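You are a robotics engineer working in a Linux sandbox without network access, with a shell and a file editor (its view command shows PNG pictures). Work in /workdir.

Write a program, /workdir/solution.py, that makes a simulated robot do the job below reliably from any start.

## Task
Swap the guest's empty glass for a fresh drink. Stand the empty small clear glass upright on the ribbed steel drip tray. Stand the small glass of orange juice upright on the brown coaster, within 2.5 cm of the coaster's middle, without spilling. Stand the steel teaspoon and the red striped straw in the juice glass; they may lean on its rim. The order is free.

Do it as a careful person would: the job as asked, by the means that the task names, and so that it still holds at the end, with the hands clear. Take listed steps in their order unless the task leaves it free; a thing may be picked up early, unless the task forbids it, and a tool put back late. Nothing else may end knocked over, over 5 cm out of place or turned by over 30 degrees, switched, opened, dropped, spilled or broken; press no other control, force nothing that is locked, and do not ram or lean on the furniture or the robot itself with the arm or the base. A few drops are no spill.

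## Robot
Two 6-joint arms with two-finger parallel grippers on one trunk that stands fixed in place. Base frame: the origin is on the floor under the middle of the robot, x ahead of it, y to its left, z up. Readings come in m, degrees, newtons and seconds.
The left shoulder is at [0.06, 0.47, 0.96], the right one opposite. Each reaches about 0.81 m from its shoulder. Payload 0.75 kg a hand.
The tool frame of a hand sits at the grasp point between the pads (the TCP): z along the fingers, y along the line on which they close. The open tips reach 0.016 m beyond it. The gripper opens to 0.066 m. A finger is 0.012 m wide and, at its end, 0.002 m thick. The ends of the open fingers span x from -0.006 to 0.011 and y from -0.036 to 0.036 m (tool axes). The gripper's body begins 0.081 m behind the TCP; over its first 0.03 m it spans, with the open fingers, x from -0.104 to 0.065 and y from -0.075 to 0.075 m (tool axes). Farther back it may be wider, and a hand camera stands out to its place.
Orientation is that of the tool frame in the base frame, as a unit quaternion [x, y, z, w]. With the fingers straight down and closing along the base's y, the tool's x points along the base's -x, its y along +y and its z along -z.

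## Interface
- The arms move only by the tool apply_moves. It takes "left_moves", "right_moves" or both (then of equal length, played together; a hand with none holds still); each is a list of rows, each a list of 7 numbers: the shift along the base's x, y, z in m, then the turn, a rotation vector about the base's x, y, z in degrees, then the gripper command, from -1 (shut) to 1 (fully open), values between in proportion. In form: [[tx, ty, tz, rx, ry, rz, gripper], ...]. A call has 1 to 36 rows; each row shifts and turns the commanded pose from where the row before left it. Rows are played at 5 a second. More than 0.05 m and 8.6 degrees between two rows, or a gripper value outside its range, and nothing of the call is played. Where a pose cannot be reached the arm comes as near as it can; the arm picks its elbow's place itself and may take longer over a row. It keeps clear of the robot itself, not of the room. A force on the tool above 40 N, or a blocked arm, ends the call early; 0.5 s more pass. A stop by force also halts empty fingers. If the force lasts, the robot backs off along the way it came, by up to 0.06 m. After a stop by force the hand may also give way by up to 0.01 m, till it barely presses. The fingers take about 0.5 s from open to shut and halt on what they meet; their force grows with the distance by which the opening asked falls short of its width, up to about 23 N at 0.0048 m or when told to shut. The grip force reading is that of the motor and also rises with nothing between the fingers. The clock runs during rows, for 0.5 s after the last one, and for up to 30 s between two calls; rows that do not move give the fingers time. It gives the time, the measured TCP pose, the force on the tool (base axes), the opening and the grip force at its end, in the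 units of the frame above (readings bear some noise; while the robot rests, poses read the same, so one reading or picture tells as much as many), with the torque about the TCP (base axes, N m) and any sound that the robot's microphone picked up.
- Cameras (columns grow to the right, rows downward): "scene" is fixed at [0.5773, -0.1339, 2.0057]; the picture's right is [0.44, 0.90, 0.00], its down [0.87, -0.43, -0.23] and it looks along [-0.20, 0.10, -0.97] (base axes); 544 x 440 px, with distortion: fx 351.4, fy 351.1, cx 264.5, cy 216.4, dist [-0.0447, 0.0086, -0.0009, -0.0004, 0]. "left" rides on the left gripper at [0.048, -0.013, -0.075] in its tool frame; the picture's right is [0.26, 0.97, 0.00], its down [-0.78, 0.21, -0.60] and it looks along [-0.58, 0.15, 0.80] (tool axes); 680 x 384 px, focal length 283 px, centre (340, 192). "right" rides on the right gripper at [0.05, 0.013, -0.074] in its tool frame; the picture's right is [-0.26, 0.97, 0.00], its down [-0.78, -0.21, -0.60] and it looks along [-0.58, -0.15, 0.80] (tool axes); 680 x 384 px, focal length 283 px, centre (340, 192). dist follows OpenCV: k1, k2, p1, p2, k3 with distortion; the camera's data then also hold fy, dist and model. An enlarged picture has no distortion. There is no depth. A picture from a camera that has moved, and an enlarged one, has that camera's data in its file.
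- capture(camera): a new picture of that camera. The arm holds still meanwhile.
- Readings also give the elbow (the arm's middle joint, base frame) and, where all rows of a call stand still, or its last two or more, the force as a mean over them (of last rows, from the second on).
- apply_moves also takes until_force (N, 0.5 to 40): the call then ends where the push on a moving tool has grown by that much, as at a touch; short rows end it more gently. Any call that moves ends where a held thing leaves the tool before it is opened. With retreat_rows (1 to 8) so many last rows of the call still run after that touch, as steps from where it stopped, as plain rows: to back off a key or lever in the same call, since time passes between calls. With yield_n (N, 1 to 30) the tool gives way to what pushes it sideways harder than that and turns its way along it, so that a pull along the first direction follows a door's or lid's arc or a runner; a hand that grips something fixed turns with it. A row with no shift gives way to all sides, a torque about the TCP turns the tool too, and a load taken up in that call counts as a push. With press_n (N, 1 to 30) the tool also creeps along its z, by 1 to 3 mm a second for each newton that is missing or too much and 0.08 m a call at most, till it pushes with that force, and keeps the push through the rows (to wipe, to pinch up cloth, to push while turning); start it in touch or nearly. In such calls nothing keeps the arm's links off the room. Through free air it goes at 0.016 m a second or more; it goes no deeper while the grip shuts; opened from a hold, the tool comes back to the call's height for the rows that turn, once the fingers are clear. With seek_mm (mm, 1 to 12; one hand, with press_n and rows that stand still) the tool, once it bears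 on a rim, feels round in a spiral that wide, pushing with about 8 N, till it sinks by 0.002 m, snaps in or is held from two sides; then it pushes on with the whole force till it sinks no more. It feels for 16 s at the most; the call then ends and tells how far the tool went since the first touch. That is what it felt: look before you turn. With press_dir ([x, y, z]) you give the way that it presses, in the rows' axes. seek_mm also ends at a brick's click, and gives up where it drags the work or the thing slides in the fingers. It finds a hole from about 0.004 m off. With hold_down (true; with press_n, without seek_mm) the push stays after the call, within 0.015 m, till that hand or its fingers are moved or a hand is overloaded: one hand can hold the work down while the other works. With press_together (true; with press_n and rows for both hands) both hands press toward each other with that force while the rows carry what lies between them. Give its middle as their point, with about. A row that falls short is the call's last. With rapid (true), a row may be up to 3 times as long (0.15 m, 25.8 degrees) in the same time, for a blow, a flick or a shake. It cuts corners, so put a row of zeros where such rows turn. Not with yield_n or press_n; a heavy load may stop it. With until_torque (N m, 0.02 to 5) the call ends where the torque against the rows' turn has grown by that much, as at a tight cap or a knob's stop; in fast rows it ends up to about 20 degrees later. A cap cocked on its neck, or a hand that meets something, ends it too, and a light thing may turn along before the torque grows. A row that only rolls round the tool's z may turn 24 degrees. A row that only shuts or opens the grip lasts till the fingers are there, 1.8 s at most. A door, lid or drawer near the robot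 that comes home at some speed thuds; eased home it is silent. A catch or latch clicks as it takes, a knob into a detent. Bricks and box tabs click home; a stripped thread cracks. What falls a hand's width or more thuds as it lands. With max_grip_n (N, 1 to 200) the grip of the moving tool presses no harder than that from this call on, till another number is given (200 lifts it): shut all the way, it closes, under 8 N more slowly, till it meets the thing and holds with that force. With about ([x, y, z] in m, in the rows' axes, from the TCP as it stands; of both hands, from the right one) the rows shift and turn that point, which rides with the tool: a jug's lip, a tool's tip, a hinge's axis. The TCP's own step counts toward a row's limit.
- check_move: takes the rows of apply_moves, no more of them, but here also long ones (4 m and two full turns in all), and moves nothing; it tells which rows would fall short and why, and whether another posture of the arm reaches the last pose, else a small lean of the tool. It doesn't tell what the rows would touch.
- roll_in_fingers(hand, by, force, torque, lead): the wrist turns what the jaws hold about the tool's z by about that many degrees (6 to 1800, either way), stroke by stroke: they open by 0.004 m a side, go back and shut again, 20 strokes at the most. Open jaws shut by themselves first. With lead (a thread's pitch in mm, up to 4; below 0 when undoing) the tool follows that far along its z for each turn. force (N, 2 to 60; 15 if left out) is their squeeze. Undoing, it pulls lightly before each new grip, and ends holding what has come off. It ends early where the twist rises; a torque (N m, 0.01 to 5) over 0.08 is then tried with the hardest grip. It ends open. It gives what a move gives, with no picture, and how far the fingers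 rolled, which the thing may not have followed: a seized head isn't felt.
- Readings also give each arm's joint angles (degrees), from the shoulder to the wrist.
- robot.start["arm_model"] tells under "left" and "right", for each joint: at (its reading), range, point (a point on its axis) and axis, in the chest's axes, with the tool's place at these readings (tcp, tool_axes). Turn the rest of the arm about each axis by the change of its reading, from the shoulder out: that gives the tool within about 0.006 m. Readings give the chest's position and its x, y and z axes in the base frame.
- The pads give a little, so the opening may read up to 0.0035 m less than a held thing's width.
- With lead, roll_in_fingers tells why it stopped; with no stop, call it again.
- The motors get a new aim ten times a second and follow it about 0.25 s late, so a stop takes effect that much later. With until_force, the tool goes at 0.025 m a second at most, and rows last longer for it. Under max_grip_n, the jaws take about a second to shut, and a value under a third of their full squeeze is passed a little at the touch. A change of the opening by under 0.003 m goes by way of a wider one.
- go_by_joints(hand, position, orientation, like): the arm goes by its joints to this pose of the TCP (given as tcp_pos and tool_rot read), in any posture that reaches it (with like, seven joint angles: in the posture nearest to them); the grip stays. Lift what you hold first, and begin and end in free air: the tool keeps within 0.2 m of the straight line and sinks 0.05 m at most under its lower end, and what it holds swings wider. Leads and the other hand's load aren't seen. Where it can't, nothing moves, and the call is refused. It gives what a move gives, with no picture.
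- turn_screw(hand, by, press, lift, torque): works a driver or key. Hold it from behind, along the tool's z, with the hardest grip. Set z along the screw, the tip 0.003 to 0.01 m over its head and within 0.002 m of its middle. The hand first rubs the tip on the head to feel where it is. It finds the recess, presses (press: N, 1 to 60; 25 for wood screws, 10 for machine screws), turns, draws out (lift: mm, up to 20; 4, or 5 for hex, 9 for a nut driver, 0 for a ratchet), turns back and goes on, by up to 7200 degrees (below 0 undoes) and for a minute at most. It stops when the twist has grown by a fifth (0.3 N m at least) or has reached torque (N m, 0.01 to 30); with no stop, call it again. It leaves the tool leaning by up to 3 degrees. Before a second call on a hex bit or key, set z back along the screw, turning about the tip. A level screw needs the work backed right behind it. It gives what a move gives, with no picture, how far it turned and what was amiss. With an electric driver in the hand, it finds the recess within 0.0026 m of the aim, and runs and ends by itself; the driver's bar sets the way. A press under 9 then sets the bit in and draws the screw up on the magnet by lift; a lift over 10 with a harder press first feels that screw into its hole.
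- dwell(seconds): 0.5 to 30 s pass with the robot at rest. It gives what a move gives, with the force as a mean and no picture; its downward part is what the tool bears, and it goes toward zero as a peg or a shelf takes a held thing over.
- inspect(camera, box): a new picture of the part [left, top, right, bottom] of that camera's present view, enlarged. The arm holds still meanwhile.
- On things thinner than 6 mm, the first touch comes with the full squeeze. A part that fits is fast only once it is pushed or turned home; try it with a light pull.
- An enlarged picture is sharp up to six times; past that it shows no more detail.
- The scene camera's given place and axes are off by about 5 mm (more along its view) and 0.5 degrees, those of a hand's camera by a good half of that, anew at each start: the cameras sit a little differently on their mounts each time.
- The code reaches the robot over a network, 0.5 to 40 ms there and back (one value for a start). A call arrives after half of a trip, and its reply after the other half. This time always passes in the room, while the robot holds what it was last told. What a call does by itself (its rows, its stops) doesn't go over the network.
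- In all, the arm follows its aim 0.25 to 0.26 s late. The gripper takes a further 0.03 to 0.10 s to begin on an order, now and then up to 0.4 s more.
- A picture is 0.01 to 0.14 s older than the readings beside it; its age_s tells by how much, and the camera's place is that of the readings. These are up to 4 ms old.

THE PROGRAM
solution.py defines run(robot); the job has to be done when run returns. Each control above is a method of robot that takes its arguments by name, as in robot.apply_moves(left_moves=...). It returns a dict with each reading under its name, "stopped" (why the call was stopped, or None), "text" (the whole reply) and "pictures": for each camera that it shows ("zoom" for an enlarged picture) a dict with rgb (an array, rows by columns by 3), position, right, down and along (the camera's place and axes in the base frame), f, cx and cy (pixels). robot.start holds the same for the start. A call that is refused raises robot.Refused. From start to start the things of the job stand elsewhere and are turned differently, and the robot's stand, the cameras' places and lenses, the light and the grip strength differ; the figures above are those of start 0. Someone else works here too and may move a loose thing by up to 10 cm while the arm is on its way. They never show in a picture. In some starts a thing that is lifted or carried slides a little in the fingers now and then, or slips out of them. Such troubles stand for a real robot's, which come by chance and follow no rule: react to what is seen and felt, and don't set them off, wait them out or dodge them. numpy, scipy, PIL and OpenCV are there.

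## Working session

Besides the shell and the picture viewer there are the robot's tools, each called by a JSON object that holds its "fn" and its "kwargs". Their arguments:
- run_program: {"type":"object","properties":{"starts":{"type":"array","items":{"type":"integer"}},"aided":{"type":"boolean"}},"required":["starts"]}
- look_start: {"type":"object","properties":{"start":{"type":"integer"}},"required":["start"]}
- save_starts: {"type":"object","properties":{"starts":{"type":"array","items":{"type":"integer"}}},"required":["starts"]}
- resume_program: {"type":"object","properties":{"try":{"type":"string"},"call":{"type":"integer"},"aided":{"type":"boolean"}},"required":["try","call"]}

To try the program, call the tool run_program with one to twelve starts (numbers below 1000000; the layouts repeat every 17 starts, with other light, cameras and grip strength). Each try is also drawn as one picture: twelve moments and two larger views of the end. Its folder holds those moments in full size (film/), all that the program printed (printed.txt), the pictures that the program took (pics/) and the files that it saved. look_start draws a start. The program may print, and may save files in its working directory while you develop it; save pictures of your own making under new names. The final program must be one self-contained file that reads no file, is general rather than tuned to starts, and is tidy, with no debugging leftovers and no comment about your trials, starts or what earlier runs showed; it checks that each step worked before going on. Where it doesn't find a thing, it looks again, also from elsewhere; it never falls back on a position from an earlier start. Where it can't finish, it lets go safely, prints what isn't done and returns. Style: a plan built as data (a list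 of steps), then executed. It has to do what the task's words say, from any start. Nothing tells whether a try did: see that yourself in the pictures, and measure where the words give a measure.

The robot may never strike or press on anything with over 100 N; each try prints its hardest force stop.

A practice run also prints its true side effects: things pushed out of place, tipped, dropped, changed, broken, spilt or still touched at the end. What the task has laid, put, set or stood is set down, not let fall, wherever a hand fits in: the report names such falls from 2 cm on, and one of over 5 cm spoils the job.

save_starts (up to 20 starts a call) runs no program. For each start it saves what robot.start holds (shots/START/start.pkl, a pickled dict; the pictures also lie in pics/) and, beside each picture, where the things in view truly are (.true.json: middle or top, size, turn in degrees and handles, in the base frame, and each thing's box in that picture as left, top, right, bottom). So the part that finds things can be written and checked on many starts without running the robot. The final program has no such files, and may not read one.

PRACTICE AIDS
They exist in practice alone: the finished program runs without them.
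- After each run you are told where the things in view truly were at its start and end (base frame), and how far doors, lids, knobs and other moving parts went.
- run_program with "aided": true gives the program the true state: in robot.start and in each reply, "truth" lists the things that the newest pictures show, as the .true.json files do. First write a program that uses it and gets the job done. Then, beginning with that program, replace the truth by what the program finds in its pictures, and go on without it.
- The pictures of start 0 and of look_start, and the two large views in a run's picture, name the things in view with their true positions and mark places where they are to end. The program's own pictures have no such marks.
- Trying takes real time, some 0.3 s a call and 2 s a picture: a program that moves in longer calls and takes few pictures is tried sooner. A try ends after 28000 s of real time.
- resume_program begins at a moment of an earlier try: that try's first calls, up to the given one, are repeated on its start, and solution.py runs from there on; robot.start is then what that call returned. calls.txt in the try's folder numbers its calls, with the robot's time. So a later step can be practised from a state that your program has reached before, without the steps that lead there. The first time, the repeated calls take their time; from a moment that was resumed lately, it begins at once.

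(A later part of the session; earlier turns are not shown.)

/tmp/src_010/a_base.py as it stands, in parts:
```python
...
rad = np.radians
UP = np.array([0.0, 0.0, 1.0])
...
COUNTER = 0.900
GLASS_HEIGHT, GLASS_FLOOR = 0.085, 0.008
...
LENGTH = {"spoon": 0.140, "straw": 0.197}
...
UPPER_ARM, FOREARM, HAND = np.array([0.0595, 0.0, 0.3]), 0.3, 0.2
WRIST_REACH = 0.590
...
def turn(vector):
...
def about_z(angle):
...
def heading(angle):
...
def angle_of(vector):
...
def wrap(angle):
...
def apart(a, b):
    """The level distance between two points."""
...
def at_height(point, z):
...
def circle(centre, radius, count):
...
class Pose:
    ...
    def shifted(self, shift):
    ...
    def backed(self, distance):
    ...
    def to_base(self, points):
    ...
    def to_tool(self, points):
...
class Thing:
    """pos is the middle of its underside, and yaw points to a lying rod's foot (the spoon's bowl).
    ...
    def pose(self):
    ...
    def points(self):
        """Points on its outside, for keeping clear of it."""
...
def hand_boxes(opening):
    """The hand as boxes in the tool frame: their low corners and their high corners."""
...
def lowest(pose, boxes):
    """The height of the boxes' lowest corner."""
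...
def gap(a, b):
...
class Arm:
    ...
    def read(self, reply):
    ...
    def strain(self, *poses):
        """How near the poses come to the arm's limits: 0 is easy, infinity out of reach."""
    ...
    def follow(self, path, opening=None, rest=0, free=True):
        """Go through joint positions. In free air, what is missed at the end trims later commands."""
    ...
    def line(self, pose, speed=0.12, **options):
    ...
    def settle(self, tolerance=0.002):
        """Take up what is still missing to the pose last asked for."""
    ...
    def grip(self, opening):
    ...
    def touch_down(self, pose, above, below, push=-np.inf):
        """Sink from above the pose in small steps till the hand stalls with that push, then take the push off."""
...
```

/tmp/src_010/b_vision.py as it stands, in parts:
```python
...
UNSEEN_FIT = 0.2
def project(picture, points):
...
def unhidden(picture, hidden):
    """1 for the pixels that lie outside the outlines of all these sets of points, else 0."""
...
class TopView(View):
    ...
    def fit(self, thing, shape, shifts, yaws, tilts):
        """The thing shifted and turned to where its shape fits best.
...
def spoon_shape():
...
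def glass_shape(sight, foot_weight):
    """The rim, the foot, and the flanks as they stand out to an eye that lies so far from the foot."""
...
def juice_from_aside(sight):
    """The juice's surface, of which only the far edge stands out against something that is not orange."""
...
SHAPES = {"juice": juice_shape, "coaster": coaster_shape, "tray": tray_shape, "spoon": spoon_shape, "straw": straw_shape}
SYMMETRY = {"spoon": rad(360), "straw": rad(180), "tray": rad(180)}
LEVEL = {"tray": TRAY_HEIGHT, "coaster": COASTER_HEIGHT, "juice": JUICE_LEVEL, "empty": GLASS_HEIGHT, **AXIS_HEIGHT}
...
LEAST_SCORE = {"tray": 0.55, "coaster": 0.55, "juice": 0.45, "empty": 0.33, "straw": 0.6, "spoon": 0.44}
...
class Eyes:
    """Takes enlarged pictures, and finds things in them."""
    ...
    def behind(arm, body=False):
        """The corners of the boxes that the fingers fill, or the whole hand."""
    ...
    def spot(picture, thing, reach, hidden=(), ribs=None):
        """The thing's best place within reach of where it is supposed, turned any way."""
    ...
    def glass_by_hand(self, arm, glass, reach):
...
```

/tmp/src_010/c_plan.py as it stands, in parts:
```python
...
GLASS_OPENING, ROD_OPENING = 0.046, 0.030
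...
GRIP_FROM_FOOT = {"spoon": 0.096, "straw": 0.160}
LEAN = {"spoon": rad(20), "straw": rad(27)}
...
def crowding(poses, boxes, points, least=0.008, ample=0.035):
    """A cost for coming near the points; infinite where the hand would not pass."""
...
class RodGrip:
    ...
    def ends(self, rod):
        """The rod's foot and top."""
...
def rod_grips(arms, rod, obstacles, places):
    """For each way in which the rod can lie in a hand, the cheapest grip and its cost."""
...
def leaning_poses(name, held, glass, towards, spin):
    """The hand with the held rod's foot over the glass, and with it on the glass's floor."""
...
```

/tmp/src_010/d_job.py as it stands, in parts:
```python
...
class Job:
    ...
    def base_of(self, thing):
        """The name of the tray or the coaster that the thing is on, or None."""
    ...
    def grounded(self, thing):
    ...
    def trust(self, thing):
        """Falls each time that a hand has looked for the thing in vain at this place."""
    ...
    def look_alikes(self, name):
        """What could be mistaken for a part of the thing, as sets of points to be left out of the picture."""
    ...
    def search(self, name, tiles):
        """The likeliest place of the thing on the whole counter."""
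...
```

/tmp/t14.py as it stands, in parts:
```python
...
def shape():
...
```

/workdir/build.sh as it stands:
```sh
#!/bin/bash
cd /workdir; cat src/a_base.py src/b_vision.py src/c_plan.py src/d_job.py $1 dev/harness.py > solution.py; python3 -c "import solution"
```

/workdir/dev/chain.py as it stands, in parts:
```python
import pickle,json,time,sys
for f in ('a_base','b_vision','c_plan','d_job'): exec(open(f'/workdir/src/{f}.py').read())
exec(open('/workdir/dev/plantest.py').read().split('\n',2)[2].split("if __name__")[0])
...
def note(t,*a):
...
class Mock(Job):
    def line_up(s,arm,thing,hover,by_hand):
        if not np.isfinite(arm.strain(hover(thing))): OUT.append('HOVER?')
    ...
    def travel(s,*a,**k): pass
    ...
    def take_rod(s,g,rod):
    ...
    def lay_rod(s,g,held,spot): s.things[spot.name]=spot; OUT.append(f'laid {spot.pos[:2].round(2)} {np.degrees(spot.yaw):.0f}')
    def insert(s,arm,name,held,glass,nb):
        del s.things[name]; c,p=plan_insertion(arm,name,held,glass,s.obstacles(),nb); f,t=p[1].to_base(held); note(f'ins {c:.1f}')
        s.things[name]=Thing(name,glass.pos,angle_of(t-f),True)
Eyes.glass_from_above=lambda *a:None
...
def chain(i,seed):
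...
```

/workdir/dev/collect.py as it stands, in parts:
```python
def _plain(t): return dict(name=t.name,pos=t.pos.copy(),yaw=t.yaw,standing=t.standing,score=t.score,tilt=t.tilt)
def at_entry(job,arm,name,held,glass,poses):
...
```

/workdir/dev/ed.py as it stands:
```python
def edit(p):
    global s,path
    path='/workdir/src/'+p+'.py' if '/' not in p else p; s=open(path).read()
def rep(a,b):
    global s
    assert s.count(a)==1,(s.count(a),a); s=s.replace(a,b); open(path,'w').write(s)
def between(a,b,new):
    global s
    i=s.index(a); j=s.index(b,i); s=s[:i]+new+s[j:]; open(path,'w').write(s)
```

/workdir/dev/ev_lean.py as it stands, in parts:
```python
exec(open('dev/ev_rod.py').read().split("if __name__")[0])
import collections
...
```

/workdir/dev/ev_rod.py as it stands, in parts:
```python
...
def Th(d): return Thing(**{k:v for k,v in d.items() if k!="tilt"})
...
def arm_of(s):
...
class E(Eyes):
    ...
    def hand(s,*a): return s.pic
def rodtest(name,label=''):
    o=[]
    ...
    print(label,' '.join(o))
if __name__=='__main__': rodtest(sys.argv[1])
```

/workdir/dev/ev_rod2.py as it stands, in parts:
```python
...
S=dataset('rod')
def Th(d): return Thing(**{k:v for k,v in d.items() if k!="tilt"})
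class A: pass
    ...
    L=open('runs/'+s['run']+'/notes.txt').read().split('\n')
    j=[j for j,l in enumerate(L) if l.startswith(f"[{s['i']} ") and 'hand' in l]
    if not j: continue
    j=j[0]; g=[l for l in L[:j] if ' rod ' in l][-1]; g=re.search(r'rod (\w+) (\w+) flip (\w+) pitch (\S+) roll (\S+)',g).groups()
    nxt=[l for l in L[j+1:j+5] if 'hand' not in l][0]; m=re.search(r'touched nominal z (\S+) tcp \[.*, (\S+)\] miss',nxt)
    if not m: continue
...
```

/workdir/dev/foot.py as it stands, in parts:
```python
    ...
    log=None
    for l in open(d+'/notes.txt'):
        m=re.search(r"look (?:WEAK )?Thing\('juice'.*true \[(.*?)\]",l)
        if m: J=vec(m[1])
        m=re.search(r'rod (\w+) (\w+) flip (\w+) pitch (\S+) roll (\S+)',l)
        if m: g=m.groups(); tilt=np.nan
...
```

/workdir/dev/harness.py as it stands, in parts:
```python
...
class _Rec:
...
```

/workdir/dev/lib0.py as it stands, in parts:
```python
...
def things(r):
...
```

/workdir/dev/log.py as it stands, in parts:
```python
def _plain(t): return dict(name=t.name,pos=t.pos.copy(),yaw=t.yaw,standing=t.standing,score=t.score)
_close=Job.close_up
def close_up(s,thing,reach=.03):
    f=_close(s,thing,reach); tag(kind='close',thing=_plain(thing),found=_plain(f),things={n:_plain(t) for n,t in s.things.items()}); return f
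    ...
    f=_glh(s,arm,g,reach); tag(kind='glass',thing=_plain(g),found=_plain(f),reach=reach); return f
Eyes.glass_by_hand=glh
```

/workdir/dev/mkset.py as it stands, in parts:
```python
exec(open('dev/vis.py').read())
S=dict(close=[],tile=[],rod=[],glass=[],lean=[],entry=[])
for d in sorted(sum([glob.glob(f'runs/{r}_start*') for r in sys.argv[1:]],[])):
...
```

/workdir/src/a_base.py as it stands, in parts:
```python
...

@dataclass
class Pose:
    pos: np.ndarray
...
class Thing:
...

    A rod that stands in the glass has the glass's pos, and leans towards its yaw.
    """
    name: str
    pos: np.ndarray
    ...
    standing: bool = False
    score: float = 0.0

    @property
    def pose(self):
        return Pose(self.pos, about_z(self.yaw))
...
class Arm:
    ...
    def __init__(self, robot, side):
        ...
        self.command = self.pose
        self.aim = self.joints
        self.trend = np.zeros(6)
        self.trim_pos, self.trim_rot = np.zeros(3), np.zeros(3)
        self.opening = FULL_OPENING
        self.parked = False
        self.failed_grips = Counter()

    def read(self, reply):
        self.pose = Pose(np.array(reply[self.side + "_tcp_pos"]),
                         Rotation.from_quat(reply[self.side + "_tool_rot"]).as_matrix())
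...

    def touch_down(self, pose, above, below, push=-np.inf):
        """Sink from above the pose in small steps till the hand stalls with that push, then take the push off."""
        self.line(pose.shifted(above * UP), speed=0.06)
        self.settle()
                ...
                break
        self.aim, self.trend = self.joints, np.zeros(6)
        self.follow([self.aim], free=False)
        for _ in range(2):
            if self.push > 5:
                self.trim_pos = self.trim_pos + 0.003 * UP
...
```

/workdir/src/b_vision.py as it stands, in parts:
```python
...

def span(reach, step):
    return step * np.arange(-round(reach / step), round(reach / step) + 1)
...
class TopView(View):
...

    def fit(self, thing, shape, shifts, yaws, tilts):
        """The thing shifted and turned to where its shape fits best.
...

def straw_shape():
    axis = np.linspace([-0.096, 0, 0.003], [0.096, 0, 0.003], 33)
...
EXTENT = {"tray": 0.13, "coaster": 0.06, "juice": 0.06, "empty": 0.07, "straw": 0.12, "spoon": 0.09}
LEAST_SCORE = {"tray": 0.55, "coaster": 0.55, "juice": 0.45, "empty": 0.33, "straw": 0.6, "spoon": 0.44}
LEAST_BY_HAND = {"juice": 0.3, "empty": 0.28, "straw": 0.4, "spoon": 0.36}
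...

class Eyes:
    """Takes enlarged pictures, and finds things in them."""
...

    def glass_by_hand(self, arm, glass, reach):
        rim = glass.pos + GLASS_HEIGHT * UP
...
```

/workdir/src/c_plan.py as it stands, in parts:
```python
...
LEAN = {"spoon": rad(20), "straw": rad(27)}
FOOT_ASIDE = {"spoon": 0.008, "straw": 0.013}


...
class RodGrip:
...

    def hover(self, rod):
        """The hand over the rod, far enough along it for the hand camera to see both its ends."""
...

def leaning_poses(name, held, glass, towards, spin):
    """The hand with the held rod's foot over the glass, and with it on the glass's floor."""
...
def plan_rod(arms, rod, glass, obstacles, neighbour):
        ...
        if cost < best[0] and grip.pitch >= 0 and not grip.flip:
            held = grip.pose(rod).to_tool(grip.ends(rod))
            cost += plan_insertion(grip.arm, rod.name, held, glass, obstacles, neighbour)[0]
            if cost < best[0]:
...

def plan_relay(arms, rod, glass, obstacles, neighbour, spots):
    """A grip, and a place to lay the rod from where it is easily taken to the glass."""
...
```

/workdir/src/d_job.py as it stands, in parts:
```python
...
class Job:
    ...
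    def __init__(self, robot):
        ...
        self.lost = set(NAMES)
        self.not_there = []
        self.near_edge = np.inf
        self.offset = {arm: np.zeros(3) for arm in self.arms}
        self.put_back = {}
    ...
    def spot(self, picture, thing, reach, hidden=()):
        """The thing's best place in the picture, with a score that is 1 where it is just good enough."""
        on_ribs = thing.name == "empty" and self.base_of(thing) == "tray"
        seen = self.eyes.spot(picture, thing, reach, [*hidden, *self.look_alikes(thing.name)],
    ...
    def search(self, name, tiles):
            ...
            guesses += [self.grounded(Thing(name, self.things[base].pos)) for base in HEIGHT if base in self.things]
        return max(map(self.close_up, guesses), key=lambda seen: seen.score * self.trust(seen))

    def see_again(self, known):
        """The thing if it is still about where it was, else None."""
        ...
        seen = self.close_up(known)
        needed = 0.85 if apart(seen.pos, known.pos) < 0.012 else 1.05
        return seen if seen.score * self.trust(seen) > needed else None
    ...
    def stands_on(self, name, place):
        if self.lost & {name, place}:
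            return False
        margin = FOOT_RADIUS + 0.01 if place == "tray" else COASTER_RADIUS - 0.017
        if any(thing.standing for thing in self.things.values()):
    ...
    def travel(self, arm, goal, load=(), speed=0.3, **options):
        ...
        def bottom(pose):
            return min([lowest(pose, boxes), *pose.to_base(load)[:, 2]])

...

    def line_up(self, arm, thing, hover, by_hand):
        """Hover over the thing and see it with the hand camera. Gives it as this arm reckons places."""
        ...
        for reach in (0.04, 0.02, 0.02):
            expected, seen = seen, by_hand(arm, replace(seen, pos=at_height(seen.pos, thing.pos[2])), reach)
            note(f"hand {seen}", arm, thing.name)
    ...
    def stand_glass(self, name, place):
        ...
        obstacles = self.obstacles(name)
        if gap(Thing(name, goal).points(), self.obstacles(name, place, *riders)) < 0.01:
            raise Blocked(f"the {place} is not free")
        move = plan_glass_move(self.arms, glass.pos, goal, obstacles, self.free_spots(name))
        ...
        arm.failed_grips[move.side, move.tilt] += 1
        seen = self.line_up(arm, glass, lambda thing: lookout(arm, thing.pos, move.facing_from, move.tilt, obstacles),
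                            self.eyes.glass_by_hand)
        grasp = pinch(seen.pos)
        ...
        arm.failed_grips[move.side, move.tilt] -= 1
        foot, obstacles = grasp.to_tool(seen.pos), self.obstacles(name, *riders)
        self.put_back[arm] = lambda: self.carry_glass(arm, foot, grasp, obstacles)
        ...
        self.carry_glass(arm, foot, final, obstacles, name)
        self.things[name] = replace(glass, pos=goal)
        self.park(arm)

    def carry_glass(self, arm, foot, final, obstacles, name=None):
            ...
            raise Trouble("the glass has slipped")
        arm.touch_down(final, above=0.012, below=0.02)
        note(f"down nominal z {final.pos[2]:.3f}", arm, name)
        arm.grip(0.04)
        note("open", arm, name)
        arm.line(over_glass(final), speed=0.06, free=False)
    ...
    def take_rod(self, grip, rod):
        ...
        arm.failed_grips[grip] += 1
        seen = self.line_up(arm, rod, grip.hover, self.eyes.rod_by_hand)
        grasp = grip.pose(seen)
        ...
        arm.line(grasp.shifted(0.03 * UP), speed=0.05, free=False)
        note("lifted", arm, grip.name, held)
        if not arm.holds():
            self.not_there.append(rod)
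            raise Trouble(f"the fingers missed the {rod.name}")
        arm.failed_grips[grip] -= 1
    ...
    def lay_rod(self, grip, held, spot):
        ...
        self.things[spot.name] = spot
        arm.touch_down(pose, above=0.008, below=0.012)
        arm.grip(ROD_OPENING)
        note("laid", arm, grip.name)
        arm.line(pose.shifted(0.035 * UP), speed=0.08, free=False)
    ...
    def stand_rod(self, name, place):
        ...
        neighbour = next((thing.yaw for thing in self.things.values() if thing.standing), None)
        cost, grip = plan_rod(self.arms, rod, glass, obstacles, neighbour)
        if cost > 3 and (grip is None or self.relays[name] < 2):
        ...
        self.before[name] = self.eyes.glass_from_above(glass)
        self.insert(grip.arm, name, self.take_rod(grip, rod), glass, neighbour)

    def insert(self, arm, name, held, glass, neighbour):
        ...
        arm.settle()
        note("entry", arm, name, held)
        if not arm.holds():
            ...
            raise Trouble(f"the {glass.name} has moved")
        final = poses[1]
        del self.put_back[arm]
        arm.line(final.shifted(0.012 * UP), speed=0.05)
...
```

```bash
cd /workdir && cat > dev/near_rod.py <<'E'
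exec(open('dev/ev_rod.py').read().split("def rodtest")[0])
import re
class NV(NearView):
    def match(self, part, pose, guesses):
        tilts = turn(guesses[:, 3:] * [1, 1, 0]).transpose(0, 2, 1)
        yaws = turn(guesses[:, 3:] * [0, 0, 1]).transpose(0, 2, 1)
        def pixels(points):
            placed = points @ pose.rot.T @ yaws + pose.pos + guesses[:, None, :3]
            return project(self.picture, (placed - self.pivot) @ tilts + self.pivot)
        places, weights = pixels(part.points), part.weights
        if part.tangents is not None:
            ways = (pixels(part.points + 0.002 * part.tangents) - places) @ [1j, 1]
            weights = -weights * ways.conj() / ways
        columns, rows = np.rint(places).astype(int).clip(0, np.array(self.seen.shape[::-1]) - 1).T
        wanted = part.weights.clip(0)
        found = (weights * self.layers[part.layer][rows, columns].T).real.sum(axis=1)
        return np.maximum((found + UNSEEN_FIT * wanted @ (1 - self.seen[rows, columns])) / wanted.sum(), 0.01)
    def locate(self, thing, shape, reach, height=.005):
        dice, spread = np.random.default_rng(0), np.array([0.5 * reach, 0.5 * reach, height, *rad([3.5, 3.5, 5])])
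        guesses = spread * dice.standard_normal((12000, 6))
        for keep, step in ((400, 0.5), (200, 0.4), (100, 0.3), (50, 0.2), (50,.2),(20, 0.1), (1, 0.0)):
            scores = np.prod([self.match(part, thing.pose, guesses) for part in shape], axis=0) ** (1 / len(shape))
            best = np.argsort(-scores * (1 - 0.012 * ((guesses / spread) ** 2).sum(axis=1)))[:keep]
            kept = guesses[best]
            varied = kept + step * np.array([0.006, 0.006, 0.7*height, *rad([4,4,4])]) * dice.standard_normal((12, keep, 6))
            guesses = np.vstack([kept, *varied])
        self.g=kept[0]
        return replace(thing, pos=thing.pos + kept[0, :3], yaw=thing.yaw+kept[0,5], score=float(scores[best[0]]))
if __name__=='__main__':
  rows=[]
  for s in dataset('rod'):
    if not s['run'].startswith('010'): continue
    L=open('runs/'+s['run']+'/notes.txt').read().split('\n')
    j=[j for j,l in enumerate(L) if l.startswith(f"[{s['i']} ") and 'hand' in l][0]
    g=[l for l in L[:j] if ' rod ' in l][-1]; g=re.search(r'rod (\w+) (\w+) flip (\w+) pitch (\S+) roll (\S+)',g).groups()
    nxt=[l for l in L[j+1:j+5] if 'hand' not in l][0]; m=re.search(r'touched nominal z (\S+) tcp \[.*, (\S+)\] miss',nxt)
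    dz=float(m[2])-float(m[1]) if m else np.nan
    rod=Th(s['thing']); tr=tthing(s,rod.name); arm=arm_of(s); old=Th(s['found']); u=-heading(angle_of(arm.pose.rot[:,0])); w=np.cross(UP,u)
    t0=time.time(); v=NV(s['pic'],rod.pos,arm.pose.pos,Eyes.behind(arm)); f=v.locate(rod,SHAPES[rod.name](),s['reach'])
    r=[(old.pos-tr.pos)@u*1e3,(f.pos-tr.pos)@u*1e3,(old.pos-tr.pos)@w*1e3,(f.pos-tr.pos)@w*1e3,dz*1e3,v.g[2]*1e3,np.degrees(v.g[3:]@w),np.degrees(v.g[3:]@u),old.score*100,f.score*100]
    print(s['run'][-2:],s['i'],g[0],g[1][0],g[3],g[4],'along %.0f>%.0f side %.0f>%.0f dz %.0f/%.0f tilt %.0f %.0f score %.0f>%.0f'%tuple(r),'%.1fs'%(time.time()-t0),flush=True)
    if m: rows.append(r)
  R=np.array(rows); print(R.std(0).round(1),R.mean(0).round(1))
E
python3 dev/near_rod.py
```

```text
46 77 spoon r -25 0 along -5>-5 side 2>0 dz 2/1 tilt -1 2 score 62>67 0.9s
46 110 spoon r 10 0 along 7>3 side -3>-3 dz 3/4 tilt -3 1 score 55>62 1.0s
46 139 straw r 20 0 along -3>3 side 2>3 dz -2/-3 tilt 4 -0 score 89>90 0.5s
46 141 straw r 20 0 along 2>3 side 2>3 dz -2/0 tilt 4 -1 score 88>91 0.5s
47 77 spoon r 20 0 along 1>-4 side 5>5 dz 3/5 tilt -1 -0 score 61>67 1.1s
47 106 straw r 20 0 along -4>-2 side 2>1 dz 2/-2 tilt -1 1 score 94>96 0.4s
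48 81 spoon r 20 0 along 3>-6 side 6>8 dz 3/4 tilt -0 -3 score 59>63 0.8s
48 83 spoon r 20 0 along 4>-4 side 5>8 dz 3/3 tilt -0 -2 score 59>60 0.9s
48 110 straw r 20 0 along -4>-2 side 7>6 dz 2/1 tilt -0 1 score 94>95 0.4s
48 112 straw r 20 0 along -3>-1 side 6>8 dz 2/1 tilt 0 -2 score 91>95 0.4s
49 76 spoon r 20 0 along -2>-6 side -14>-18 dz nan/3 tilt 1 4 score 57>63 0.9s
49 99 spoon r 10 0 along -5>-5 side -7>-8 dz 1/-2 tilt -1 1 score 67>64 0.8s
49 101 spoon r 10 0 along 3>-5 side -8>-8 dz 1/6 tilt 1 -0 score 64>65 0.8s
49 130 straw r 20 0 along -2>1 side -10>-9 dz 1/1 tilt 0 -0 score 74>82 0.4s
49 132 straw r 20 0 along 3>2 side -11>-12 dz 1/0 tilt 0 1 score 75>88 0.4s
50 78 spoon r 30 0 along -5>-12 side 2>3 dz 2/6 tilt 1 -1 score 66>69 1.0s
50 80 spoon r 30 0 along -11>-9 side 4>4 dz 2/7 tilt 1 0 score 61>66 1.0s
50 106 straw r 30 0 along 6>4 side 1>3 dz 4/1 tilt -2 -1 score 85>94 0.4s
50 108 straw r 30 0 along 5>9 side -0>2 dz 4/-0 tilt -1 0 score 83>91 0.3s
51 77 spoon r -15 0 along -0>-4 side 3>3 dz 4/4 tilt -1 0 score 69>75 0.8s
51 79 spoon r -15 0 along -3>-5 side 4>5 dz 4/1 tilt -3 -1 score 67>72 0.8s
51 99 spoon r -15 0 along 5>-5 side 3>1 dz 2/5 tilt -0 2 score 62>69 0.8s
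51 101 spoon r -15 0 along -0>-5 side 2>2 dz 2/6 tilt -1 1 score 65>73 1.0s
51 130 spoon r 30 0 along -6>-6 side 6>6 dz 2/-1 tilt -0 1 score 63>67 1.1s
51 132 spoon r 30 0 along -5>-8 side 7>5 dz 2/1 tilt -0 3 score 60>65 1.0s
51 163 straw r 30 7 along 0>8 side 7>9 dz 5/-1 tilt 4 -1 score 81>87 0.4s
51 183 straw r 30 7 along -1>13 side 6>7 dz 4/-5 tilt 6 -0 score 76>90 0.5s
51 218 straw r 30 14 along -1>8 side 7>6 dz 6/-3 tilt 5 1 score 77>90 0.5s
51 264 straw r 30 14 along -3>11 side 4>5 dz nan/2 tilt 6 -2 score 75>87 0.5s
51 302 straw r 30 14 along -3>4 side 4>6 dz 7/1 tilt 5 -2 score 74>85 0.5s
51 304 straw r 30 14 along 4>10 side 7>8 dz 7/-5 tilt 4 0 score 75>90 0.5s
52 75 spoon r -35 0 along -11>-6 side -1>-0 dz -2/-2 tilt 2 -0 score 63>62 1.2s
52 77 spoon r -35 0 along -10>-9 side 0>1 dz -2/-5 tilt -5 2 score 58>58 1.0s
52 109 spoon r -35 0 along -12>-7 side 0>-1 dz -1/-7 tilt -4 4 score 52>58 1.0s
52 141 spoon r -35 0 along -11>-8 side 0>-3 dz -1/-2 tilt 0 -3 score 55>64 1.0s
52 169 spoon l 30 0 along -6>-8 side 8>10 dz 6/2 tilt -2 -3 score 53>57 1.2s
52 194 straw r 30 0 along -13>-11 side 9>10 dz 0/-1 tilt 3 -2 score 89>93 0.4s
53 74 spoon l 30 -7 along 8>-10 side -14>-13 dz 9/9 tilt -3 -2 score 61>71 1.1s
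53 76 spoon l 30 -7 along 7>2 side -14>-12 dz 9/5 tilt -2 -3 score 64>66 1.1s
53 100 straw r -25 0 along -4>-3 side 0>-0 dz 0/-1 tilt 0 1 score 89>88 0.5s
53 102 straw r -25 0 along -16>0 side 2>-0 dz 0/-3 tilt 4 -0 score 84>85 0.4s
53 104 straw r -25 0 along -4>-10 side -0>1 dz 0/-3 tilt 4 -0 score 82>81 0.4s
53 134 straw l 30 0 along 17>19 side 2>1 dz 6/-0 tilt 2 -0 score 78>88 0.5s
53 136 straw l 30 0 along 20>20 side 2>1 dz 6/-0 tilt 1 0 score 78>87 0.5s
54 74 spoon r 30 0 along 9>-3 side 6>6 dz 4/3 tilt -3 0 score 54>60 1.1s
54 76 spoon r 30 0 along 11>2 side 6>8 dz 4/3 tilt -2 -2 score 62>65 1.1s
54 103 spoon l 30 0 along -3>-6 side 3>1 dz 0/4 tilt 3 3 score 65>68 1.2s
54 129 straw r 0 0 along 2>3 side 6>5 dz 2/1 tilt -0 1 score 85>93 0.5s
54 131 straw r 0 0 along 3>1 side 7>8 dz 2/1 tilt -1 -1 score 84>94 0.4s
54 152 straw r -25 0 along 1>9 side -6>-6 dz 0/-6 tilt 5 -0 score 77>85 0.5s
54 184 straw l 30 0 along -5>-1 side -4>-6 dz 1/-1 tilt 3 1 score 78>87 0.5s
55 81 spoon r -35 -7 along 6>2 side 1>3 dz 0/2 tilt -3 -2 score 59>66 0.9s
55 114 spoon l 30 0 along 9>-2 side 5>2 dz 6/5 tilt -4 -0 score 56>61 0.9s
55 116 spoon l 30 0 along 7>3 side 1>2 dz 6/3 tilt -4 -2 score 50>57 1.0s
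55 140 straw r 10 0 along 0>4 side 8>9 dz 2/-0 tilt -0 -1 score 80>92 0.5s
55 142 straw r 10 0 along 5>2 side 8>9 dz 2/2 tilt -1 -1 score 81>93 0.5s
56 103 spoon r -15 0 along 3>6 side 1>-1 dz 1/-6 tilt 1 2 score 68>73 1.0s
56 105 spoon r -15 0 along 7>9 side 1>-1 dz 1/-5 tilt 2 2 score 67>72 1.0s
56 135 spoon r 10 0 along 11>3 side 7>6 dz 2/4 tilt -4 1 score 63>69 1.0s
56 137 spoon r 10 0 along 12>6 side 4>4 dz 2/4 tilt -3 1 score 61>68 1.0s
56 165 straw r 20 0 along 11>15 side 7>5 dz 3/-1 tilt 2 0 score 83>85 0.4s
61 222 spoon r -35 0 along -0>-3 side 3>4 dz 3/4 tilt 1 -1 score 65>72 1.1s
61 253 spoon r -35 -14 along -9>-13 side 1>1 dz 7/-3 tilt -9 1 score 58>61 1.2s
61 279 spoon l 20 7 along -38>-6 side -4>-3 dz -3/-3 tilt 7 3 score 38>40 1.0s
61 281 spoon l 20 7 along -35>-22 side -7>-4 dz -3/-4 tilt 3 0 score 44>46 1.0s
61 338 spoon l -25 14 along 16>52 side -425>-435 dz nan/3 tilt 9 2 score 37>40 1.1s
61 483 straw r -35 0 along -9>-1 side -1>-2 dz -3/-3 tilt 1 1 score 82>85 0.5s
61 485 straw r -35 0 along -6>-3 side -0>0 dz -3/-3 tilt -1 -0 score 81>84 0.5s
61 518 straw l 30 0 along -31>7 side -2>-1 dz -4/-4 tilt 13 0 score 59>87 0.5s
61 520 straw l 30 0 along -30>-28 side -4>-2 dz -4/0 tilt 12 -1 score 51>70 0.5s
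61 541 straw l 30 0 along -19>6 side -3>-1 dz -4/-6 tilt 11 0 score 59>86 0.5s
61 543 straw l 30 0 along -19>-6 side -3>-1 dz -4/-1 tilt 12 -0 score 57>79 0.5s
61 585 straw l 30 0 along -1>1 side -12>-13 dz 7/0 tilt 5 -1 score 73>88 0.4s
61 587 straw l 30 0 along 4>6 side -10>-9 dz 7/-1 tilt 5 -0 score 73>89 0.4s
[10.8  8.1  5.6  5.7  3.2  3.5  4.   1.5 12.6 13.4] [-2.2 -0.8  1.1  1.3  2.   0.2  1.  -0.  69.2 76.1]
```

```bash
cd /workdir && cat > /tmp/e.py <<'E'
exec(open('/workdir/dev/ed.py').read())
edit('a_base')
rep('''    A rod that stands in the glass has the glass's pos, and leans towards its yaw.
    """''','''    A rod that stands in the glass has the glass's pos, and leans towards its yaw.
    tilt is the turn about the TCP by which a hand's readings were off when its camera saw the thing.
    """''')
rep('''    score: float = 0.0

    @property''','''    score: float = 0.0
    tilt: tuple = (0.0, 0.0, 0.0)

    @property''')
between('    def touch_down(','XXXX' if 0 else '        self.line(pose.shifted(above','''    def touch_down(self, pose, above, below, push=-np.inf):
        """Sink from above the pose in small steps till the hand stalls with that push."""
''')
rep('''        self.aim, self.trend = self.joints, np.zeros(6)
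        self.follow([self.aim], free=False)
        for _ in range(2):
''','''        self.aim = self.joints

    def set_down(self, pose, above, below, opening):
        """Touch down, take the push off and let go."""
        self.touch_down(pose, above, below)
        self.trend = np.zeros(6)
        self.follow([self.aim], free=False)
        for _ in range(2):
''')
s=s.rstrip('\n')+'\n        self.grip(opening)\n'; open(path,'w').write(s)

edit('b_vision')
between('    def fit(self, thing, shape, shifts, yaws, tilts):','@dataclass\nclass Part','''    def fit(self, thing, shape, shifts, yaws):
        """The thing shifted and turned to where its shape fits best."""
        best = replace(thing, score=0.0)
        for yaw in thing.yaw + yaws:
            scores = geometric_mean([self.match(part, Pose(thing.pos, about_z(yaw)), shifts) for part in shape])
            row, column = np.unravel_index(scores.argmax(), scores.shape)
            if scores[row, column] > best.score:
                best = replace(thing, pos=thing.pos + [shifts[row], shifts[column], 0], yaw=wrap(yaw),
                               score=float(scores[row, column]))
        return best

    def locate(self, thing, shape, reach):
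        """The thing where its shape fits best, within so much of its place and turned any way."""
        turning = np.pi if thing.standing else SYMMETRY.get(thing.name, 0.0) / 2
        rough = self.fit(thing, shape, span(reach, 0.002 if reach < 0.1 else 0.003), span(turning, rad(4)))
        return self.fit(rough, shape, span(0.004, 0.001), span(min(turning, rad(3)), rad(1)))


class NearView(View):
    """A hand's picture as it is, of a thing so near that its shape changes with every shift.

    A guess is six numbers: a shift of the thing, a tilt of the whole view about the TCP, and a yaw of the thing.
    """

    def __init__(self, picture, centre, tcp, hidden):
        self.picture, self.tcp = picture, tcp
        super().__init__(picture["rgb"], unhidden(picture, hidden),
                         np.linalg.norm(centre - picture["position"]) / picture["f"])

    def match(self, part, pose, guesses):
        """How well a part of a shape fits at the pose, changed by each of the guesses."""
        tilts, yaws = (turn(guesses[:, 3:] * axes).transpose(0, 2, 1) for axes in ([1, 1, 0], [0, 0, 1]))

        def pixels(points):
            placed = points @ pose.rot.T @ yaws + pose.pos + guesses[:, None, :3]
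            return project(self.picture, (placed - self.tcp) @ tilts + self.tcp)

        places, weights = pixels(part.points), part.weights
        if part.tangents is not None:
            ways = (pixels(part.points + 0.002 * part.tangents) - places) @ [1j, 1]
            weights = -weights * ways.conj() / ways
        columns, rows = np.rint(places).astype(int).clip(0, np.array(self.seen.shape[::-1]) - 1).T
        wanted = part.weights.clip(0)
        found = (weights * self.layers[part.layer][rows, columns].T).real.sum(axis=1)
        return np.maximum((found + UNSEEN_FIT * wanted @ (1 - self.seen[rows, columns])) / wanted.sum(), 0.01)

    def locate(self, thing, shape, spread):
        """The thing where its shape fits best: many guesses, of which the better ones are varied less and less."""
        dice = np.random.default_rng(0)
        guesses = spread * dice.standard_normal((12000, 6))
        for keep, step in ((400, 0.5), (200, 0.4), (100, 0.3), (50, 0.2), (50, 0.15), (20, 0.1), (1, 0.0)):
            scores = geometric_mean([self.match(part, thing.pose, guesses) for part in shape])
            best = np.argsort(-scores * (1 - 0.01 * ((guesses / spread) ** 2).sum(axis=1)))[:keep]
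            kept = guesses[best]
            varied = kept + step * np.r_[0.006, 0.006, 0.9 * spread[2:]] * dice.standard_normal((12, keep, 6))
            guesses = np.vstack([kept, *varied])
        return replace(thing, pos=thing.pos + kept[0, :3], yaw=thing.yaw + kept[0, 5], tilt=(*kept[0, 3:5], 0.0),
                       score=float(scores[best[0]]))


''')
rep('''def span(reach, step):''','''def geometric_mean(scores):
    return np.prod(scores, axis=0) ** (1 / len(scores))


def span(reach, step):''')
rep('''def straw_shape():''','''def upside_down(shape):
    return [replace(part, points=0.016 * UP + part.points * [1, 1, -1],
                    tangents=None if part.tangents is None else part.tangents * [1, 1, -1]) for part in shape]


def straw_shape():''')
i=s.index('    def glass_by_hand(')
s=s[:i]+'''    def by_hand(self, arm, thing, reach, height=0.005):
        """The thing as this hand's camera sees it, about so far from its supposed place and height."""
        picture = self.hand(arm, np.vstack([circle(point, 0.028, 8) for point in thing.points()]))
        sight = picture["position"] - thing.pos
        shapes = {"empty": [glass_shape(sight, 1)], "juice": [glass_shape(sight, 1) + juice_from_aside(sight)],
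                  "spoon": [spoon_shape(), upside_down(spoon_shape())], "straw": [straw_shape()]}[thing.name]
        spread = np.array([reach / 2, reach / 2, height, *rad([4, 4, 5 if thing.name in LENGTH else 0.1])])
        view = NearView(picture, thing.pos + LEVEL[thing.name] * UP, arm.pose.pos, self.behind(arm))
        return max((view.locate(thing, shape, spread) for shape in shapes), key=lambda seen: seen.score)
'''; open(path,'w').write(s)
E
python3 /tmp/e.py && cat > dev/ev_hand.py <<'E'
exec(open('dev/ev_rod.py').read().split("def rodtest")[0])
for kind in sys.argv[1].split(','):
  R={}
  for s in dataset(kind):
    if len(sys.argv)>2 and not s['run'].startswith(sys.argv[2]): continue
    t=Th(s['thing']); old=Th(s['found']); tr=tthing(s,t.name); f=E(s['pic']).by_hand(arm_of(s),t,s['reach'])
    R.setdefault(t.name,[]).append((f.score,f"{s['run'][-2:]}/{s['i']}:{old.score*100:.0f}>{f.score*100:.0f}"+(f'(d{apart(f.pos,old.pos)*1e3:.0f} e{apart(old.pos,tr.pos)*1e3:.0f}>{apart(f.pos,tr.pos)*1e3:.0f})' if apart(f.pos,old.pos)>(.003 if kind=='glass' else .012) or apart(f.pos,tr.pos)>.02 else '')))
  for n in R: print(n,' '.join(x for _,x in sorted(R[n])))
E
(python3 dev/ev_hand.py glass > /tmp/o1 &  python3 dev/ev_hand.py rod > /tmp/o2; wait); cat /tmp/o1 /tmp/o2
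```

```text
empty 61/45:37>37(d1 e60>61) 61/41:36>38(d18 e65>62) 35/48:28>38(d14 e28>16) 61/43:35>39(d10 e74>65) 36/23:31>39 44/23:38>43(d6 e5>10) 41/59:45>45(d3 e3>6) 41/57:43>47 33/25:46>48(d4 e11>7) 42/23:47>48(d8 e11>7) 36/25:39>49 38/25:39>50 52/26:49>50 42/25:46>51 38/48:39>51(d17 e2>19) 55/28:51>51 38/46:43>51(d28 e21>8) 33/23:48>51(d3 e9>6) 38/23:51>53 52/28:51>53 32/23:44>53(d6 e11>10) 37/23:48>53 50/27:54>53 38/50:42>55(d12 e8>6) 41/52:49>56 39/23:49>56 35/23:51>57(d4 e8>8) 46/25:56>57 50/29:57>57 61/197:58>57 61/199:58>58 35/25:46>58(d3 e8>7) 49/26:59>58 35/53:49>59 47/25:59>60 47/27:59>60 37/49:53>60 45/25:48>61 34/23:56>62 56/29:62>62 53/25:64>63 48/26:63>64 39/25:52>64 54/27:65>64 56/27:64>64 41/50:44>65(d10 e21>12) 45/23:51>65(d10 e10>5) 45/27:50>66(d9 e9>5) 42/47:51>67 33/48:55>68(d3 e9>7) 54/25:69>68 48/28:72>71 41/23:59>73(d4 e7>5) 51/26:73>73 45/53:55>79 45/55:58>80
juice 44/103:27>29(d40 e70>31) 44/117:27>31(d1 e32>32) 44/81:46>32(d12 e18>28) 44/45:38>34(d44 e37>31) 44/107:39>35(d5 e17>20) 44/79:40>35(d45 e37>27) 44/101:40>36(d43 e56>19) 44/115:39>36(d39 e52>20) 44/62:37>36(d20 e35>26) 44/64:50>36(d10 e19>29) 44/51:40>36(d4 e21>19) 44/49:39>37(d12 e21>32) 44/92:39>38(d21 e16>22) 44/66:40>38(d6 e33>30) 44/83:38>39(d14 e23>28) 44/119:36>39(d23 e44>27) 61/403:50>50 35/73:55>52(d3 e14>12) 61/405:51>52 32/46:69>54 38/72:51>58 61/446:59>60 45/75:39>61 52/52:60>62 61/444:62>63 39/46:43>66(d9 e10>15) 61/365:68>67 34/43:56>68 46/49:66>68 36/46:41>68(d6 e11>10) 61/363:69>69 61/156:69>69 61/158:71>70 49/51:73>70 56/79:70>73 33/66:57>74(d3 e9>6) 61/115:76>75 48/53:74>76 55/54:77>76 53/48:77>76 51/54:78>78 42/69:85>80 37/71:53>81 41/80:64>82(d3 e1>4) 48/55:80>82 47/51:81>82 56/54:84>83 50/54:84>83 47/53:83>84 54/50:87>87
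spoon 61/338:37>46(d41 e426>439) 61/281:44>50(d6 e35>29) 61/279:38>51(d38 e38>1) 36/74:46>55 34/98:42>55 52/109:52>57 55/116:50>57 33/114:39>58(d15 e20>5) 33/116:50>58(d7 e20>27) 52/169:53>58 45/127:41>58 41/151:41>59 32/69:50>60(d13 e7>16) 48/83:59>60 38/96:48>60 35/124:43>61 54/74:54>61(d13 e10>8) 37/91:53>62 42/91:49>62 36/83:44>62 38/128:40>62(d13 e12>4) 39/100:42>62(d14 e12>8) 48/81:59>63 52/77:58>63 46/110:55>63 55/114:56>63 49/101:64>64 50/80:61>64 42/140:46>64 52/141:55>64 51/132:60>64 35/96:52>64 49/76:57>65(d9 e15>23) 53/76:64>65 38/94:50>65 34/65:5>65(d56 e60>6) 49/99:67>65 33/93:54>65 47/77:61>66 54/76:62>66 37/115:54>66 38/126:49>66 51/130:63>66 39/102:53>66 55/81:59>67 46/77:62>67 36/72:47>67(d18 e22>5) 53/74:61>67(d15 e16>14) 56/137:61>68 54/103:65>68 52/75:63>68 33/91:52>68 39/68:54>69 56/135:63>70 51/99:62>70 50/78:66>70 56/105:67>71 42/109:46>72 61/222:65>72 39/66:63>72 51/79:67>73 56/103:68>74 51/101:65>74 61/253:58>75 51/77:69>76 41/103:64>77 41/119:67>78 34/63:76>79(d1 e30>29) 45/100:61>79 34/70:76>81 34/72:77>81
straw 61/520:51>73(d14 e31>17) 36/108:68>78 44/166:77>81 61/543:57>82(d19 e20>1) 36/106:78>84(d23 e15>8) 53/104:82>84 56/165:83>85 45/149:77>85 44/145:79>85 53/102:84>85(d16 e16>1) 61/485:81>86 39/153:80>86 42/169:81>87 39/132:80>87 51/302:74>87(d16 e5>15) 51/264:75>87(d14 e5>13) 54/152:77>87 44/231:79>87 44/300:80>87 49/130:74>87 61/518:59>87(d36 e31>7) 44/187:78>87 44/254:77>88 44/209:78>88 51/163:81>88 53/136:78>88 44/279:78>88 51/183:76>88(d12 e6>14) 49/132:75>88 53/134:78>89(d4 e17>21) 53/100:89>89 54/184:78>89 61/541:59>89(d26 e20>7) 51/304:75>89 34/123:81>89 61/585:73>89 37/137:83>90 61/587:73>90 51/218:77>90 37/168:87>90(d14 e11>7) 46/139:89>90 46/141:88>91 37/166:87>91 61/483:82>91(d14 e9>5) 37/164:87>91(d14 e12>7) 35/151:84>92 52/194:89>92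 50/108:83>92 41/180:85>92 41/178:85>92 55/142:81>92 55/140:80>93 54/129:85>93 45/180:88>93 32/98:78>94 54/131:84>94 36/137:89>95 50/106:85>95 33/146:88>95 48/112:91>95 45/178:87>95(d27 e18>10) 48/110:94>95 47/106:94>96 45/182:89>96 36/139:89>96 38/159:89>96 33/144:89>97
```

```bash
cd /workdir && cat > /tmp/e.py <<'E'
exec(open('/workdir/dev/ed.py').read())
edit('b_vision')
rep('''        dice = np.random.default_rng(0)
        guesses = spread * dice.standard_normal((12000, 6))''','''        dice, supposed = np.random.default_rng(0), np.r_[0, 0, 0, thing.tilt]
        guesses = supposed + spread * dice.standard_normal((12000, 6))''')
rep("((guesses / spread) ** 2).sum(axis=1)","(((guesses - supposed) / spread) ** 2).sum(axis=1)")
between('LEAST_SCORE =','class Eyes','''LEAST_SCORE = {"tray": 0.55, "coaster": 0.55, "juice": 0.45, "empty": 0.35, "straw": 0.6, "spoon": 0.44}
LEAST_EMPTY_ON = {"coaster": 0.24, "tray": 0.21}
LEAST_BY_HAND = {"juice": 0.42, "empty": 0.42, "straw": 0.55, "spoon": 0.48}
LEAST_LEANING = 0.62


''')
edit('c_plan')
rep('''FOOT_ASIDE = {"spoon": 0.008, "straw": 0.013}
''','')
rep('''    def hover(self, rod):''','''    def held(self, rod):
        """The rod's foot and top in the tool frame."""
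        return self.pose(rod).to_tool(self.ends(rod))

    def hover(self, rod):''')
between('def leaning_poses(','def plan_relay','''def leaning_turn(name, held, towards, spin):
    """The hand's orientation at which the held rod leans in that direction, spun so far about itself."""
    down = -np.cos(LEAN[name]) * UP - np.sin(LEAN[name]) * heading(towards)
    own = (held[0] - held[1]) / np.linalg.norm(held[0] - held[1])
    axis = np.cross(own, down)
    return turn(spin * down) @ turn(axis / np.linalg.norm(axis) * np.arccos(np.clip(own @ down, -1, 1)))


def insertion_poses(rot, held, glass):
    """The hand, turned so, with the held rod's foot over the glass, and with it on the glass's floor."""
    foot, top = held @ rot.T @ turn(glass.tilt)
    aside = at_height(foot - top, 0.0) / (top - foot)[2] * (GLASS_HEIGHT - GLASS_FLOOR) / 3
    return [Pose(glass.pos + place - foot, rot)
            for place in ((GLASS_HEIGHT + 0.022) * UP, (GLASS_FLOOR + 0.005) * UP + aside)]


def plan_insertion(arm, name, held, glass, obstacles, neighbour):
    """The cost of the best way to set the held rod into the glass, and the hand's orientation in it.

    neighbour is the direction in which another rod leans there already, or None.
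    """
    if apart(arm.shoulder, glass.pos) > WRIST_REACH + HAND:
        return np.inf, None
    options = []
    for towards, spin in product(rad(np.arange(0, 360, 20)), rad(np.arange(0, 360, 15))):
        poses = insertion_poses(leaning_turn(name, held, towards, spin), held, glass)
        cost = arm.strain(*poses) + 1.5 * (1 + poses[0].rot[2, 2]) ** 2
        if neighbour is not None:
            cost += 1.5 * (abs(wrap(towards - neighbour)) - rad(70)) ** 2
        if np.isfinite(cost):
            options.append((cost, poses))
    boxes, best = hand_boxes(0.024), (np.inf, None)
    for cost, poses in sorted(options, key=lambda option: option[0]):
        if cost >= best[0]:
            break
        if lowest(poses[1], boxes) > COUNTER + 0.025:
            cost += crowding(poses + [poses[1].backed(0.03)], boxes, obstacles, least=0.004, ample=0.018)
            if cost < best[0]:
                best = cost, poses[0].rot
    return best


def plan_rod(arms, rod, glass, obstacles, neighbour):
    """The cost, the grip and the hand's last orientation with which the rod goes into the glass most easily."""
    best = np.inf, None, None
    for cost, grip in rod_grips(arms, rod, obstacles, [GRIP_FROM_FOOT[rod.name]]):
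        if cost < best[0] and grip.pitch >= 0 and not grip.flip:
            later, rot = plan_insertion(grip.arm, rod.name, grip.held(rod), glass, obstacles, neighbour)
            if cost + later < best[0]:
                best = cost + later, grip, rot
    return best


''')
rep('''        held = grip.pose(rod).to_tool(grip.ends(rod))
        seconds.append((min(plan_insertion(arm, rod.name, held, glass, obstacles, neighbour)[0], 8.0), grip))''','''        seconds.append((min(plan_insertion(arm, rod.name, grip.held(rod), glass, obstacles, neighbour)[0], 8.0), grip))''')

edit('d_job')
rep('''        self.not_there = []
''','''        self.not_there = []
        self.carried = set()
''')
between('        on_ribs = thing.name','    def close_up','''        base = self.base_of(thing) if thing.name == "empty" else None
        seen = self.eyes.spot(picture, thing, reach, [*hidden, *self.look_alikes(thing.name)],
                              self.things[base].yaw + np.pi / 2 if base == "tray" else None)
        if thing.name == "empty" and "juice" not in self.lost and apart(seen.pos, self.things["juice"].pos) < 0.065:
            seen.score = 0.0
        return replace(self.grounded(seen), score=seen.score / LEAST_EMPTY_ON.get(base, LEAST_SCORE[thing.name]))

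''')
rep("key=lambda seen: seen.score * self.trust(seen))\n\n    def see_again","key=lambda seen: (seen.score > 1, seen.score * self.trust(seen)))\n\n    def see_again")
rep("needed = 0.85 if","needed = 0.8 if")
rep('''        if self.lost & {name, place}:
            return False
        margin''','''        if self.lost & {name, place} or name not in self.carried:
            return False
        margin''')
rep('''            return min([lowest(pose, boxes), *pose.to_base(load)[:, 2]])''','''            return min([lowest(pose, boxes), *pose.to_base(load)[:, 2] - 0.012])''')
rep("def line_up(self, arm, thing, hover, by_hand):","def line_up(self, arm, thing, hover):")
rep("expected, seen = seen, by_hand(arm,","expected, seen = seen, self.eyes.by_hand(arm,")
rep('''        if gap(Thing(name, goal).points(), self.obstacles(name, place, *riders)) < 0.01:
''','''        unchecked = name == "juice" and "empty" not in self.carried
        if unchecked or gap(Thing(name, goal).points(), self.obstacles(name, place, *riders)) < 0.01:
''')
rep('''move.tilt, obstacles),
                            self.eyes.glass_by_hand)''','''move.tilt, obstacles))''')
rep('''        foot, obstacles = grasp.to_tool''','''        self.carried.discard(name)
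        foot, obstacles = grasp.to_tool''')
rep('''        self.things[name] = replace(glass, pos=goal)
''','''        self.things[name] = replace(glass, pos=goal)
        self.carried.add(name)
''')
between('        arm.touch_down(final, above=0.012','        note("open"','''        arm.set_down(final, above=0.012, below=0.02, opening=0.04)
''')
between('        seen = self.line_up(arm, rod, grip.hover','        note("lifted", arm, grip.name','''        seen = self.line_up(arm, rod, grip.hover)
        for _ in range(2):
            grasp = grip.pose(replace(seen, pos=at_height(seen.pos, rod.pos[2])))
            one_sided = (ROD_OPENING / 2 - 0.004) * abs(grasp.rot[2, 1])
            arm.line(grasp.shifted(0.03 * UP), speed=0.08, opening=ROD_OPENING)
            arm.touch_down(grasp, above=0.008 + one_sided, below=0.03, push=9)
            arm.line(arm.pose.shifted(-one_sided * UP), free=False)
            note(f"touched nominal z {grasp.pos[2]:.4f}", arm, grip.name)
            seen.pos[2] = rod.pos[2] + arm.pose.pos[2] - one_sided - grasp.pos[2]
            close = self.eyes.by_hand(arm, seen, 0.015, height=0.0015)
            note(f"near {close} off {(grip.pose(close).pos - arm.pose.pos).round(4)}", arm, grip.name)
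            if close.score > LEAST_BY_HAND[rod.name]:
                seen = close
            if apart(grip.pose(seen).pos, arm.pose.pos) < 0.009:
                break
        arm.grip(0.0)
        note("shut", arm, grip.name)
        held = Pose(arm.pose.pos, turn(seen.tilt).T @ arm.pose.rot).to_tool(grip.ends(seen)) * [1, 0, 1]
        self.put_back[arm] = lambda: self.lay_rod(grip, held, rod)
        arm.line(grasp.shifted(0.03 * UP), speed=0.05, free=False)
''')
rep('''            self.not_there.append(rod)
''','')
rep('''        arm.touch_down(pose, above=0.008, below=0.012)
        arm.grip(ROD_OPENING)
''','''        arm.set_down(pose, above=0.008, below=0.012, opening=ROD_OPENING)
''')
rep("cost, grip = plan_rod(","cost, grip, rot = plan_rod(")
between('        self.insert(grip.arm, name, self.take_rod','        note("entry"','''        seen = self.line_up(grip.arm, glass, lambda thing: insertion_poses(rot, grip.held(rod), thing)[0])
        held = self.take_rod(grip, rod)
        self.insert(grip.arm, name, held, glass, *insertion_poses(rot, held, seen))

    def insert(self, arm, name, held, glass, entry, final):
        """Bring the held rod's foot over the glass, make sure of both, and lower it in."""
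        del self.things[name]
        self.lost.add(name)
        self.travel(arm, entry, np.linspace(*held, 12), speed=0.2)
        arm.settle()
''')
rep('''        final = poses[1]
''','')
edit('/workdir/dev/log.py')
between('_rodh=','XX' if 0 else 'Eyes.glass_by_hand=glh','''_byh=Eyes.by_hand
def byh(s,arm,t,reach,height=.005):
    f=_byh(s,arm,t,reach,height); tag(kind='near' if height<.004 else 'rod' if t.name in LENGTH else 'glass',thing=_plain(t),found=_plain(f),reach=reach); return f
''')
rep('Eyes.glass_by_hand=glh','Eyes.by_hand=byh')
rep('score=t.score)','score=t.score,tilt=t.tilt)')
E
python3 /tmp/e.py && ./build.sh dev/log.py && sed -i 's/S=dict(close=\[\],/S=dict(near=[],close=[],/' dev/mkset.py && sed -i 's/def Th(d): return Thing(\*\*{k:v for k,v in d.items() if k!="tilt"})/def Th(d): return Thing(**{k:v for k,v in d.items() if k!="tilt" or np.ndim(v)})/' dev/*.py && sed -i 's/def line_up(s,arm,thing,hover,by_hand)/def line_up(s,arm,thing,hover)/' dev/chain.py && python3 - <<'E'
exec(open('/workdir/dev/ed.py').read())
edit('/workdir/dev/chain.py')
between("    def insert(s,arm","        s.things[name]=Thing","""    def insert(s,arm,name,held,glass,entry,final):
        del s.things[name]; f,t=final.to_base(held); note(f'ins {arm.strain(entry,final):.1f}')
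""")
E
python3 dev/chain.py 0 0,1,10
```

```text
0 0 empty left side 1 tilt 20 cost 0.4 | juice left side 1 tilt 28 cost 0.9 | direct inf relayed 4.5 | spoon r p-35  from 0.095 | laid [ 0.48 -0.07] -68 | spoon l p30 roll 7 | ins 0.1 | direct 4.0 relayed 6.2 | straw r p30 roll 7 | ins 0.7 12s
1 0 empty left side 1 tilt 28 cost 0.7 | juice left side 1 tilt 44 cost 2.3 | direct inf relayed 3.1 | spoon r flip True p-35  from 0.077 | laid [ 0.44 -0.07] -68 | spoon l p30  | ins 0.1 | straw r p20  | ins 1.1 4s
10 0 empty left side 1 tilt 36 cost 1.3 | juice right side 1 tilt 36 cost 3.8 | juice left side 1 tilt 36 cost 1.4 | direct inf relayed 5.5 | spoon r flip True p-35  from 0.077 | laid [ 0.48 -0.03] -68 | spoon l p30  | ins 0.2 | direct inf relayed 2.5 | straw r p-25  from 0.108 | laid [ 0.44 -0.07] -90 | straw l p30  | ins 0.2 11s
```

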